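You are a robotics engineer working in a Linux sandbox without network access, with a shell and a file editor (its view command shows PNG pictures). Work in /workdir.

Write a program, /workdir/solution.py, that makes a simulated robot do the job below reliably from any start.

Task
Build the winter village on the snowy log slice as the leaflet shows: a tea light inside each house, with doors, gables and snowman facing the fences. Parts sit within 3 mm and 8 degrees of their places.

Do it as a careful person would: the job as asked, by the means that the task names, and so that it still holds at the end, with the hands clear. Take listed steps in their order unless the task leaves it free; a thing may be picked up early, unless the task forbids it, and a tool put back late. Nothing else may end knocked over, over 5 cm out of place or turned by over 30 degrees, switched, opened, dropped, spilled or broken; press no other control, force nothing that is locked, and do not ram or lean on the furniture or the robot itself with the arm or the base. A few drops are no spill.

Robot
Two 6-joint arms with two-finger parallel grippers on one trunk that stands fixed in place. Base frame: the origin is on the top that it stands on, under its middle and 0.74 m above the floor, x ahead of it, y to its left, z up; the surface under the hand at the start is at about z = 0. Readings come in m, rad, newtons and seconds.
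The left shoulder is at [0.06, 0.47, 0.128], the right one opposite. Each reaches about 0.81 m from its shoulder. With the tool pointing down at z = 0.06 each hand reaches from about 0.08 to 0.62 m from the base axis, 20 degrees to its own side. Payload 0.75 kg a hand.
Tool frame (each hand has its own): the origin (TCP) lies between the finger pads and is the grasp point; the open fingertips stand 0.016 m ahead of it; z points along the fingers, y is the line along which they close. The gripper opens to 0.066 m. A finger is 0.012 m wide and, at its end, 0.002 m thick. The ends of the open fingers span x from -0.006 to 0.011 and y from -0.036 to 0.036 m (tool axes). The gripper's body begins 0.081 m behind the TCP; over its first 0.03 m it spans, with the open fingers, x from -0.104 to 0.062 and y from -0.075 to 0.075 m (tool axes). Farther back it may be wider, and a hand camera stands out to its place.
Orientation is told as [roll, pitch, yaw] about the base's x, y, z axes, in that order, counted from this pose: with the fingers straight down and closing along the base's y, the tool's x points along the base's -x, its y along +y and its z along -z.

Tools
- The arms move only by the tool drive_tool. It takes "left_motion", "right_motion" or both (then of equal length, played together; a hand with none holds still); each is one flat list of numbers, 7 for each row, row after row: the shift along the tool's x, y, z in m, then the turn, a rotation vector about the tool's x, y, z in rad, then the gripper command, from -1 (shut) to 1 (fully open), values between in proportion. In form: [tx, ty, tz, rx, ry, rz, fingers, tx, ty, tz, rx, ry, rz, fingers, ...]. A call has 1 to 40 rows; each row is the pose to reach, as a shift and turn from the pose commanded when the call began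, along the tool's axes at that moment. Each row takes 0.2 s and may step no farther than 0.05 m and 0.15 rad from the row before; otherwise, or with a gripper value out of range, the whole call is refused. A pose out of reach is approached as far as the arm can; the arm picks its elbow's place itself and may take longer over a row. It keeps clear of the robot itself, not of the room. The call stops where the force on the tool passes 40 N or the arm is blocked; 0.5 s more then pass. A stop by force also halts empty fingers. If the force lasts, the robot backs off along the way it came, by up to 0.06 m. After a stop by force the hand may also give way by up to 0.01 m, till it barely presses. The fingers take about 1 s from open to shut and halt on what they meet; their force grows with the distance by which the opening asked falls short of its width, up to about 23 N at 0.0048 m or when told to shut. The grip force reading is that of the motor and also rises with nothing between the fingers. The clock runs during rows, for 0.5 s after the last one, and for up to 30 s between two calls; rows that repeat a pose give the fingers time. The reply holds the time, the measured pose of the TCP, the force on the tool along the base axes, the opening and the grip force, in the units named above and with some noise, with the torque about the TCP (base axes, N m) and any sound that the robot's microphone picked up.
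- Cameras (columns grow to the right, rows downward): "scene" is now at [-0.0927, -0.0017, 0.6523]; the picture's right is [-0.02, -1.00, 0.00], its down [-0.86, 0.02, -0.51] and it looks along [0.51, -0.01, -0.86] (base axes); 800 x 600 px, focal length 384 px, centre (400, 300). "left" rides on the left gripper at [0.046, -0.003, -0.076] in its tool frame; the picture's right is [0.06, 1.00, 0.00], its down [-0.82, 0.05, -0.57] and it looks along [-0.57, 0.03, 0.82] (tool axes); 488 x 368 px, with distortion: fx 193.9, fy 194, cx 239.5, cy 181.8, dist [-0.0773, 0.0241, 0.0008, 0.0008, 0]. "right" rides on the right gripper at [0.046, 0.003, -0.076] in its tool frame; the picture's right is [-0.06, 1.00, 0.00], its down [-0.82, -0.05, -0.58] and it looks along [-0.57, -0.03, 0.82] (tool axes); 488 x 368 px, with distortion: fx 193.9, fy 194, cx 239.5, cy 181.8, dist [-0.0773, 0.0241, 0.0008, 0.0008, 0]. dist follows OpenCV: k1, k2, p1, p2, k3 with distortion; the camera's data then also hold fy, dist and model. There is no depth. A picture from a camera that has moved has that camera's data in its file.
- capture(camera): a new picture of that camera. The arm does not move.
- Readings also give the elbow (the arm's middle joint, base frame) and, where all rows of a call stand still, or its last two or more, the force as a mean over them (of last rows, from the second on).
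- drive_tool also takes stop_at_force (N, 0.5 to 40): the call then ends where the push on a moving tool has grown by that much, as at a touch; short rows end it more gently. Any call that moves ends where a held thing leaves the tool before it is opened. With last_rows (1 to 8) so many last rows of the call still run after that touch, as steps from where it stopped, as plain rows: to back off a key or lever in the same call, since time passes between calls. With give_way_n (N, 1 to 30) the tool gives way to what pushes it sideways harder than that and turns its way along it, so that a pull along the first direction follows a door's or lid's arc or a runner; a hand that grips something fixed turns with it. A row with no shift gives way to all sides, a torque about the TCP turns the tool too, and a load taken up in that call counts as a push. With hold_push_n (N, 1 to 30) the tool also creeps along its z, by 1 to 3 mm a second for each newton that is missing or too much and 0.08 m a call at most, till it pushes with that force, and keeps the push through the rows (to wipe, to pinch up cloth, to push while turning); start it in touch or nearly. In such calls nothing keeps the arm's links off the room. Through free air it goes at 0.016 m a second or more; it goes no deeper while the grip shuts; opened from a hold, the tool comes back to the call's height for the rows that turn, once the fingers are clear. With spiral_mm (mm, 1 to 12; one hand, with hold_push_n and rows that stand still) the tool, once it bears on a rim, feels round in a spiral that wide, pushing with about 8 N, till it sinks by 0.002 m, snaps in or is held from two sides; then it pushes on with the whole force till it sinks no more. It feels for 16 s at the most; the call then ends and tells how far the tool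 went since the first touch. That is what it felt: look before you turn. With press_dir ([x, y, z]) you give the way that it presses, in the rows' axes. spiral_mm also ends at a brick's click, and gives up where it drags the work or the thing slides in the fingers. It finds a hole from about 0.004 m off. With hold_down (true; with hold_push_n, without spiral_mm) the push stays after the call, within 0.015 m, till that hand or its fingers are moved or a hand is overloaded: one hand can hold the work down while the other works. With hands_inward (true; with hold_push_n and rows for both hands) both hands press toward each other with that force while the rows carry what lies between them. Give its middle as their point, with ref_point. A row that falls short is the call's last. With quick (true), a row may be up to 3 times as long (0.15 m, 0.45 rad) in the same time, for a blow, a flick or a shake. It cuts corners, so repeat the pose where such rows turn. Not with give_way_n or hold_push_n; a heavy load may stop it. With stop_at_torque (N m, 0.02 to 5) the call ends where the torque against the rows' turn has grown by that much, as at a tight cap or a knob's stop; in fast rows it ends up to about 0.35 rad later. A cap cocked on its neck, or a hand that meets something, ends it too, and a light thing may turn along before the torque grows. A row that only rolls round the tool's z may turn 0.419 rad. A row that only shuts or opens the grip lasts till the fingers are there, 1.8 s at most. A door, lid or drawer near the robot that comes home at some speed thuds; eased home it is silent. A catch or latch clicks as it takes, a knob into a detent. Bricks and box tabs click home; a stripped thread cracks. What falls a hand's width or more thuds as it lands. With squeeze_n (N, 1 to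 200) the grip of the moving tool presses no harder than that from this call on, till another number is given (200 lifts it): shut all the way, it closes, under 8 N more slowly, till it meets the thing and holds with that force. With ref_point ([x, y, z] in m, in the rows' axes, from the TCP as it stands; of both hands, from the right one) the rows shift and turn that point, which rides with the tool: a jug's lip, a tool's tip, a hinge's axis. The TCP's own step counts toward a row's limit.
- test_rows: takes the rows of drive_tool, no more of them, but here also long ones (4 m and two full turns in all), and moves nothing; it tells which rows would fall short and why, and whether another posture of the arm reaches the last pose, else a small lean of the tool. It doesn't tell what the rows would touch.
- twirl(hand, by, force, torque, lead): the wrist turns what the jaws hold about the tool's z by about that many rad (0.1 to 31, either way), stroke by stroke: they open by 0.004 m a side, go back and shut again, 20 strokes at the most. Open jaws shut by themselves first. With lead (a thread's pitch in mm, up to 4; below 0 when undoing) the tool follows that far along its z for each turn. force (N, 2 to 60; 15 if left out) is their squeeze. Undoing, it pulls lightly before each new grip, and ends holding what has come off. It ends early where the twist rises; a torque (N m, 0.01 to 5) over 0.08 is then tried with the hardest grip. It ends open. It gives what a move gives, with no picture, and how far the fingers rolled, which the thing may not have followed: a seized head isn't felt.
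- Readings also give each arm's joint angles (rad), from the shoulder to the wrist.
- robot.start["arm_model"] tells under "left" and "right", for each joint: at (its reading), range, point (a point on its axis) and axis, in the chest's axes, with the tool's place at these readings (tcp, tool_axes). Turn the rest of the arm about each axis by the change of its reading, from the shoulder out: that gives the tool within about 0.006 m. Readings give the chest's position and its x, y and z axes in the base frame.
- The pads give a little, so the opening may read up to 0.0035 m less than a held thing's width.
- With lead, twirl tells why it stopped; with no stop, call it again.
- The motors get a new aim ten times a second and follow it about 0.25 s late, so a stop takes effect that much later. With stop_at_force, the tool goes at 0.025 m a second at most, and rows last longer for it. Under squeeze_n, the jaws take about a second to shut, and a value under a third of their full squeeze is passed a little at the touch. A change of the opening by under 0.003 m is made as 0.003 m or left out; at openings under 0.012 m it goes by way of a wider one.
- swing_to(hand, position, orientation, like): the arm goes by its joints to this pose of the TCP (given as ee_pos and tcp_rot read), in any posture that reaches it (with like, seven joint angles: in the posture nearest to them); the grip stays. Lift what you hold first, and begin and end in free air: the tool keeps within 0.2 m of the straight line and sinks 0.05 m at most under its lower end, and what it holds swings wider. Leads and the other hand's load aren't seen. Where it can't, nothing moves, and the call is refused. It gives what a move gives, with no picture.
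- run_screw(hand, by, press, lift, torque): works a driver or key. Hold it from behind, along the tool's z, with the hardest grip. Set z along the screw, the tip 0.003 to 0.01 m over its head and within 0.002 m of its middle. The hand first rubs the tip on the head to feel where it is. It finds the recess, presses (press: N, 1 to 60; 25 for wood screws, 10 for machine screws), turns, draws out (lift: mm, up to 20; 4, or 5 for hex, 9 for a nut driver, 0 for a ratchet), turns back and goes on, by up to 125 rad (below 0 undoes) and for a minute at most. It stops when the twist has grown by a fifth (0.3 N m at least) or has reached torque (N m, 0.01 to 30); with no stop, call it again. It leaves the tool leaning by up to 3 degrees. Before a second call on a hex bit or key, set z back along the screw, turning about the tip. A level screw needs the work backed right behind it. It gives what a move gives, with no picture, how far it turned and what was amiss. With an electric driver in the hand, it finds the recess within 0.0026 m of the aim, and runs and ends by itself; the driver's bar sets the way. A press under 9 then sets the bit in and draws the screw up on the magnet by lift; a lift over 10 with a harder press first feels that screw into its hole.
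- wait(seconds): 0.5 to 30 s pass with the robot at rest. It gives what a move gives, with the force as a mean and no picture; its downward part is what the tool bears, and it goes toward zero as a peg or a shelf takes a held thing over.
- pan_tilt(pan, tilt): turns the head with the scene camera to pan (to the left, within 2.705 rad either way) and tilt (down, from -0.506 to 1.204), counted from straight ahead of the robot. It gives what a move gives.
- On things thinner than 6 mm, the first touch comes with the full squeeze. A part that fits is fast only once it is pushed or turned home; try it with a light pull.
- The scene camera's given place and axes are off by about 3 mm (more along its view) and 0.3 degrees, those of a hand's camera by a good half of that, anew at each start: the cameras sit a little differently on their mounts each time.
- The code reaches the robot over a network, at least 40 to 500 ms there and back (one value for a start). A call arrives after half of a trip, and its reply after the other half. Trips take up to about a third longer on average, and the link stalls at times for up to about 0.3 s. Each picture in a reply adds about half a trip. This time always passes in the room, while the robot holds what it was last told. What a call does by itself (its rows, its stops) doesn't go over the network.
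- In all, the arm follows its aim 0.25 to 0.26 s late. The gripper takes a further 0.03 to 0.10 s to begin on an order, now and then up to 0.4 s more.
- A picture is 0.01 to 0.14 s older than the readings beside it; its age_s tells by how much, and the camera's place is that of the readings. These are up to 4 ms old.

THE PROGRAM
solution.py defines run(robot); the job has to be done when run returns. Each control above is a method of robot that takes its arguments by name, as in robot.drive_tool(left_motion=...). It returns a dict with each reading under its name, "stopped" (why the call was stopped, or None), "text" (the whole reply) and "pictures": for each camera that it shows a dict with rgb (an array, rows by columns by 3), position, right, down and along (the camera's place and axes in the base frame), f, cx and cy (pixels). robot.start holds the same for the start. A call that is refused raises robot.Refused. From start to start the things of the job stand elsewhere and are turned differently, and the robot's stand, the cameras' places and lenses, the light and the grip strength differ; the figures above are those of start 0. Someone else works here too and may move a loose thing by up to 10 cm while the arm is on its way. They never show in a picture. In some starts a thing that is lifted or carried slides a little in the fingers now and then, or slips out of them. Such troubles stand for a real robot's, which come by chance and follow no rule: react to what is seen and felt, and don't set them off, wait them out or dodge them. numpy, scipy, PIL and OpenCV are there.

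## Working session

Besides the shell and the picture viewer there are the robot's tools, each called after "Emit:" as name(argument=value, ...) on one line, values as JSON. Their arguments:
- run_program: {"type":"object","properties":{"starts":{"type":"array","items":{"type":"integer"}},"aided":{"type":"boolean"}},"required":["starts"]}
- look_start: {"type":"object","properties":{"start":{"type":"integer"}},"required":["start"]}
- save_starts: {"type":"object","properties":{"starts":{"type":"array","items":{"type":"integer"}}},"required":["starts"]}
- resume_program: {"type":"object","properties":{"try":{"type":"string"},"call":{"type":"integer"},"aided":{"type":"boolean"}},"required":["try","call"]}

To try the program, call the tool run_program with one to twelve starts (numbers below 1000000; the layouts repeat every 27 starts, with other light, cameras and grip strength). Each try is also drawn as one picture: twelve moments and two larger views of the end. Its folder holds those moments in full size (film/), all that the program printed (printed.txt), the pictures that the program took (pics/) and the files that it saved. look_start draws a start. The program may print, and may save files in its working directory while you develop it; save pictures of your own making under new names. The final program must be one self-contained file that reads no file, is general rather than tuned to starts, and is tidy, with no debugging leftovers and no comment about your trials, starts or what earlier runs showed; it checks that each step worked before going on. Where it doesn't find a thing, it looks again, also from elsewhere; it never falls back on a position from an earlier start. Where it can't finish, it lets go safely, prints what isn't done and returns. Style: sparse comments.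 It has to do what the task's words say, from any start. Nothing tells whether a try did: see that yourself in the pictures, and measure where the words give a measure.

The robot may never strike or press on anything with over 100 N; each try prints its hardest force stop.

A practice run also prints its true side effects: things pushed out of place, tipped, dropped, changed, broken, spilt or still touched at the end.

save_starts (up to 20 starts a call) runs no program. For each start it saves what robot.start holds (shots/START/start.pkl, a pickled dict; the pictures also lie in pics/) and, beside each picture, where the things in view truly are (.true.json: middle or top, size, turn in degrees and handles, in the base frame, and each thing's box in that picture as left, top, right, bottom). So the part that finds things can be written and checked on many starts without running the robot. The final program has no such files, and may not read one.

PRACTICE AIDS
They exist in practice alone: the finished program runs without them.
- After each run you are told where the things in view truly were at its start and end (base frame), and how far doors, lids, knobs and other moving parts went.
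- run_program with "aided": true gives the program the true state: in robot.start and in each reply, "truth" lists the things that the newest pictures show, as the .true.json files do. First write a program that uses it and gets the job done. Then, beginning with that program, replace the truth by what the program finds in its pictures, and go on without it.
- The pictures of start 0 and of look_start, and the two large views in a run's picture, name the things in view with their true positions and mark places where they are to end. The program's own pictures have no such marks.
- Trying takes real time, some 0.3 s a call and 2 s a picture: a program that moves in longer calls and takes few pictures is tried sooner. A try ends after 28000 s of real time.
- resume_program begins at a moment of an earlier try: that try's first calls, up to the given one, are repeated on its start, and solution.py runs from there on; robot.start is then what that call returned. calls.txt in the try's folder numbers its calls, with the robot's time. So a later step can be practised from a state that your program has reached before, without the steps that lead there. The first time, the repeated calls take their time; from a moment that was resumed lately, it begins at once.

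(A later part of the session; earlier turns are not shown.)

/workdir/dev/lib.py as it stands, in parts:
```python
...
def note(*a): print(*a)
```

View /tmp/m_a.png

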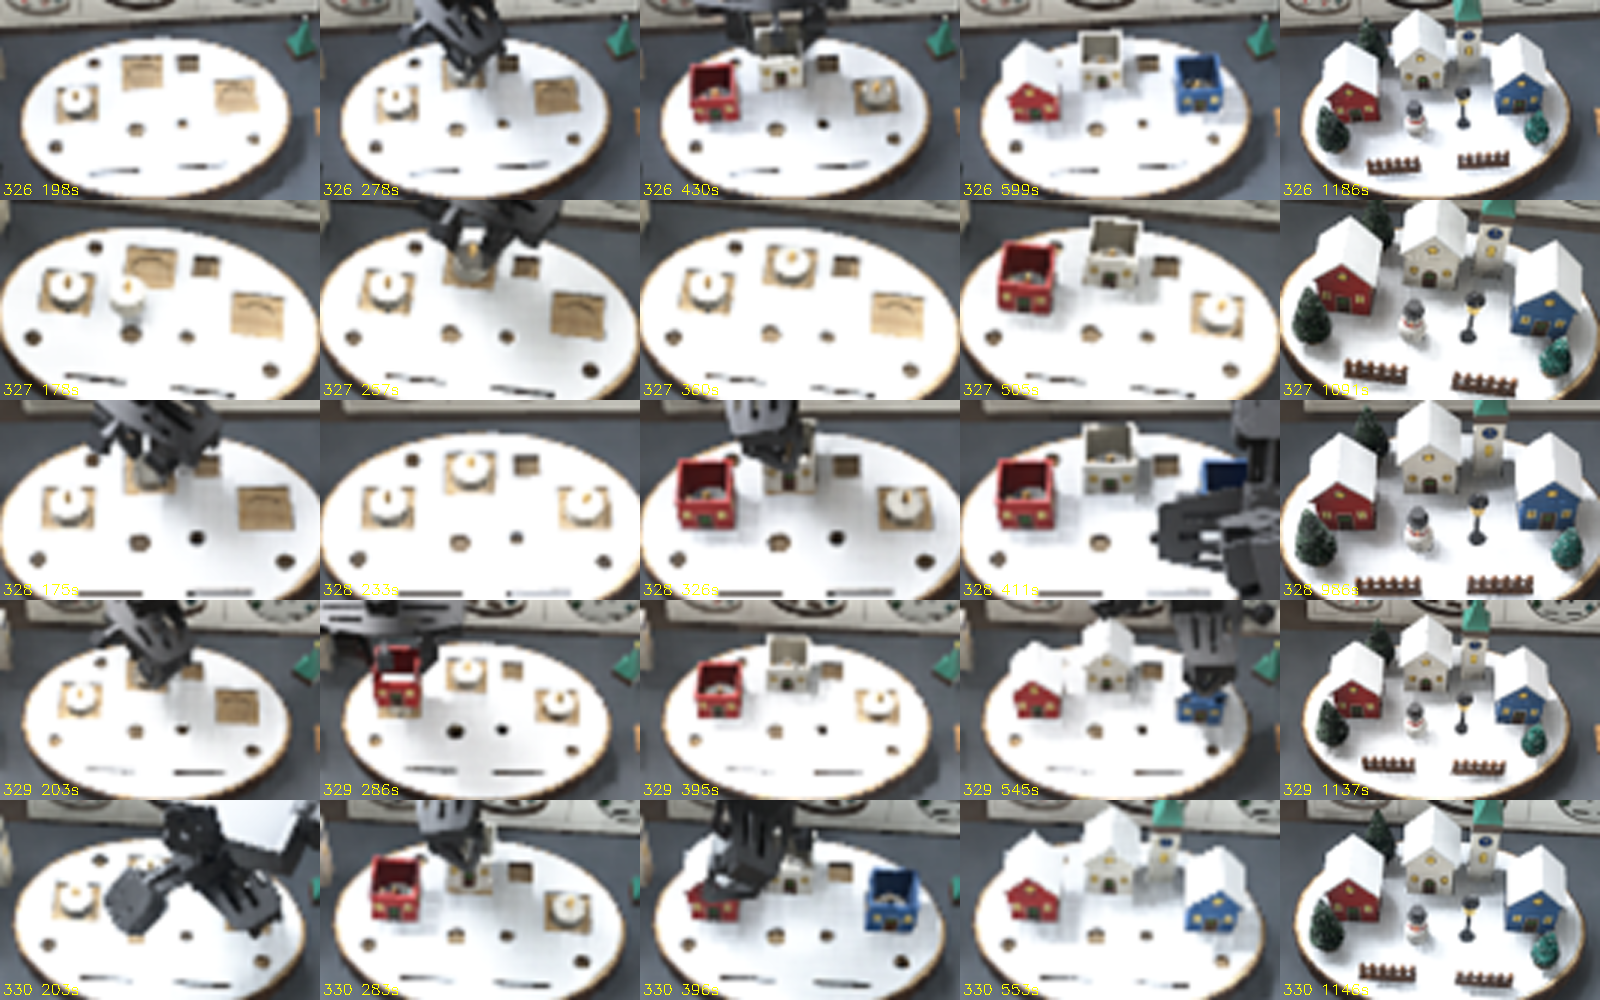

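View /tmp/m_b.png

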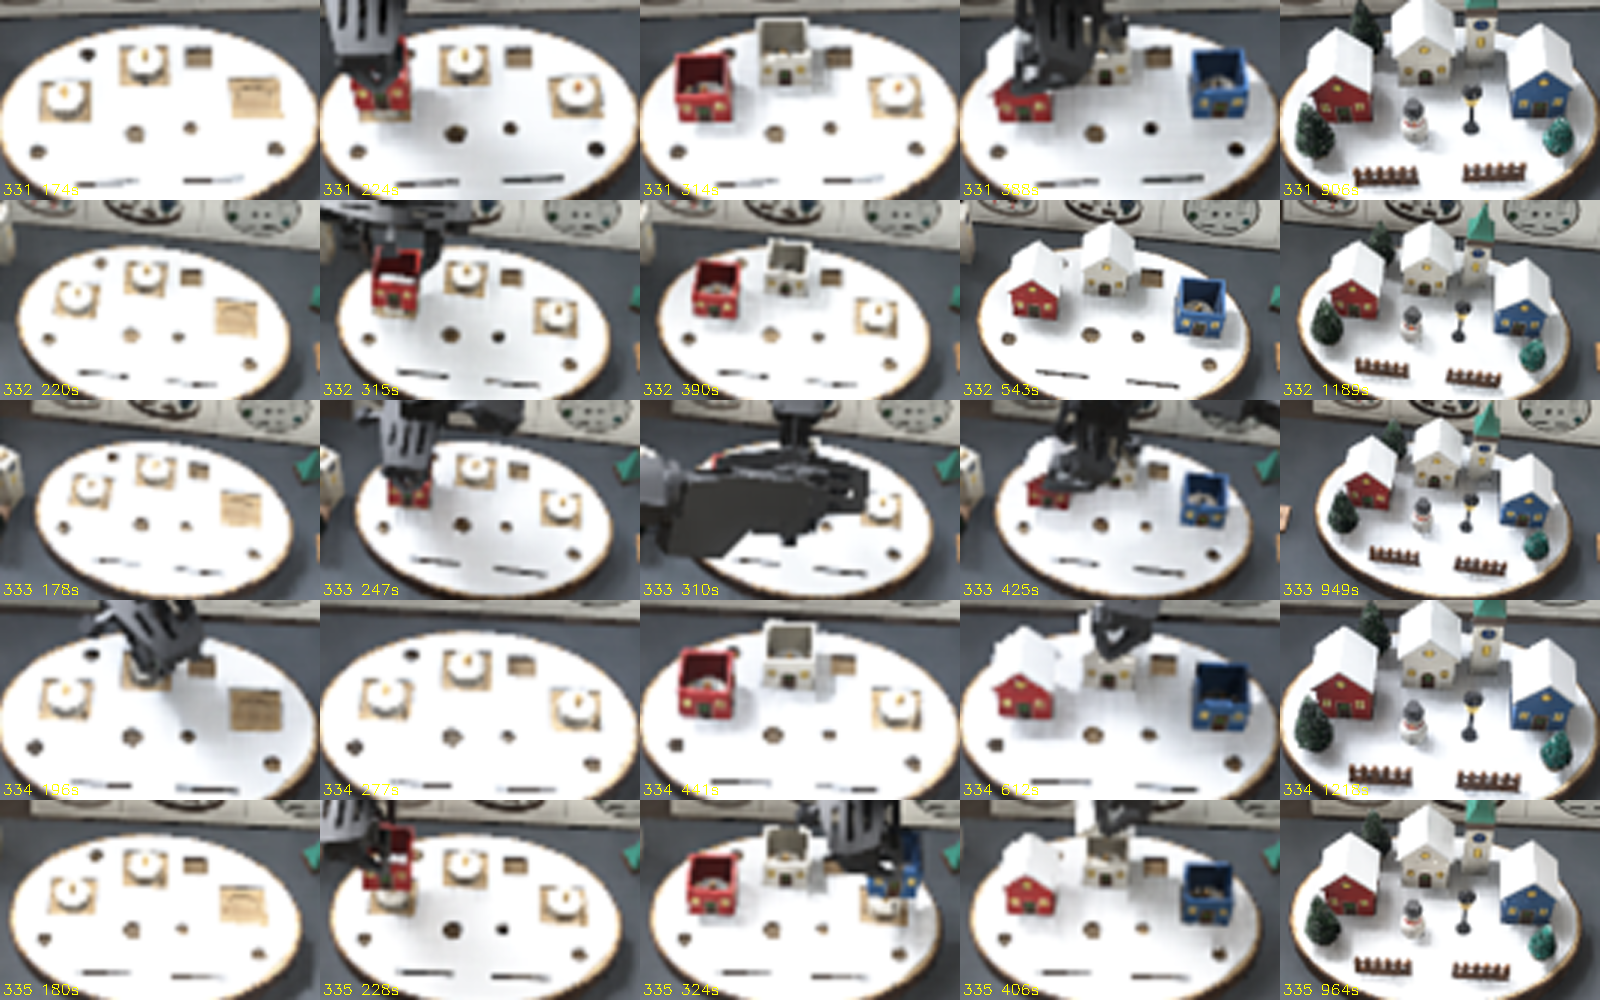

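View /tmp/m_e.png

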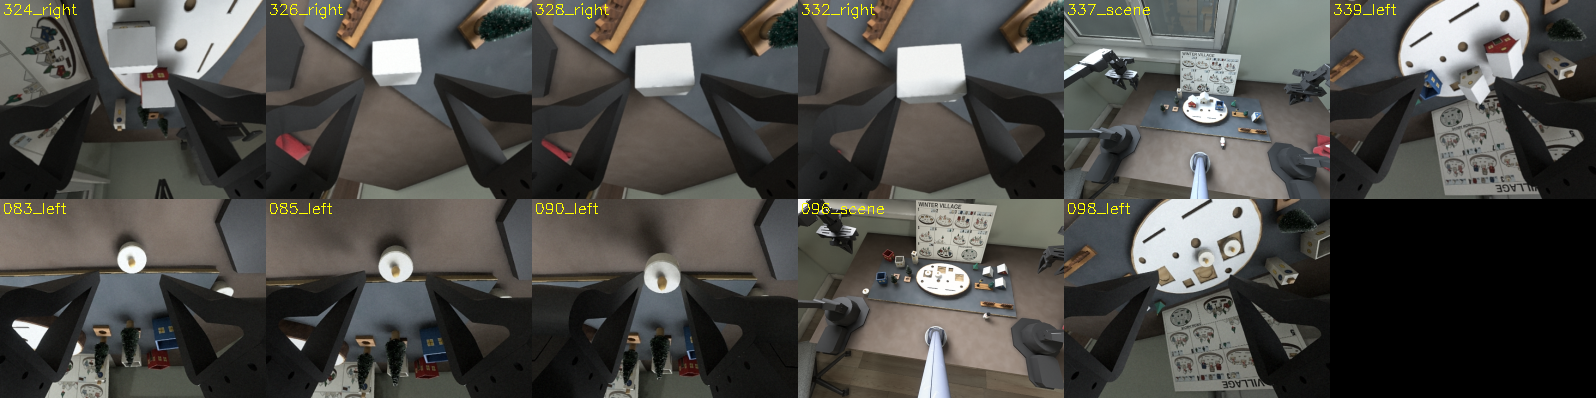

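```bash
cd /workdir && md5sum solution.py runs/039_start326/solution.py runs/039_start335/solution.py && grep -c "note(\|truth" solution.py; grep -n "^def run" solution.py
```

```text
3efc8b8f03fea9b35efe0f362775f6e5  solution.py
3efc8b8f03fea9b35efe0f362775f6e5  runs/039_start326/solution.py
3efc8b8f03fea9b35efe0f362775f6e5  runs/039_start335/solution.py
0
2075:def run(robot):
```

```bash
cd /workdir && cmp solution.py runs/039_start335/solution.py && python -m py_compile solution.py && echo "same as the tested file"
```

```text
same as the tested file
```

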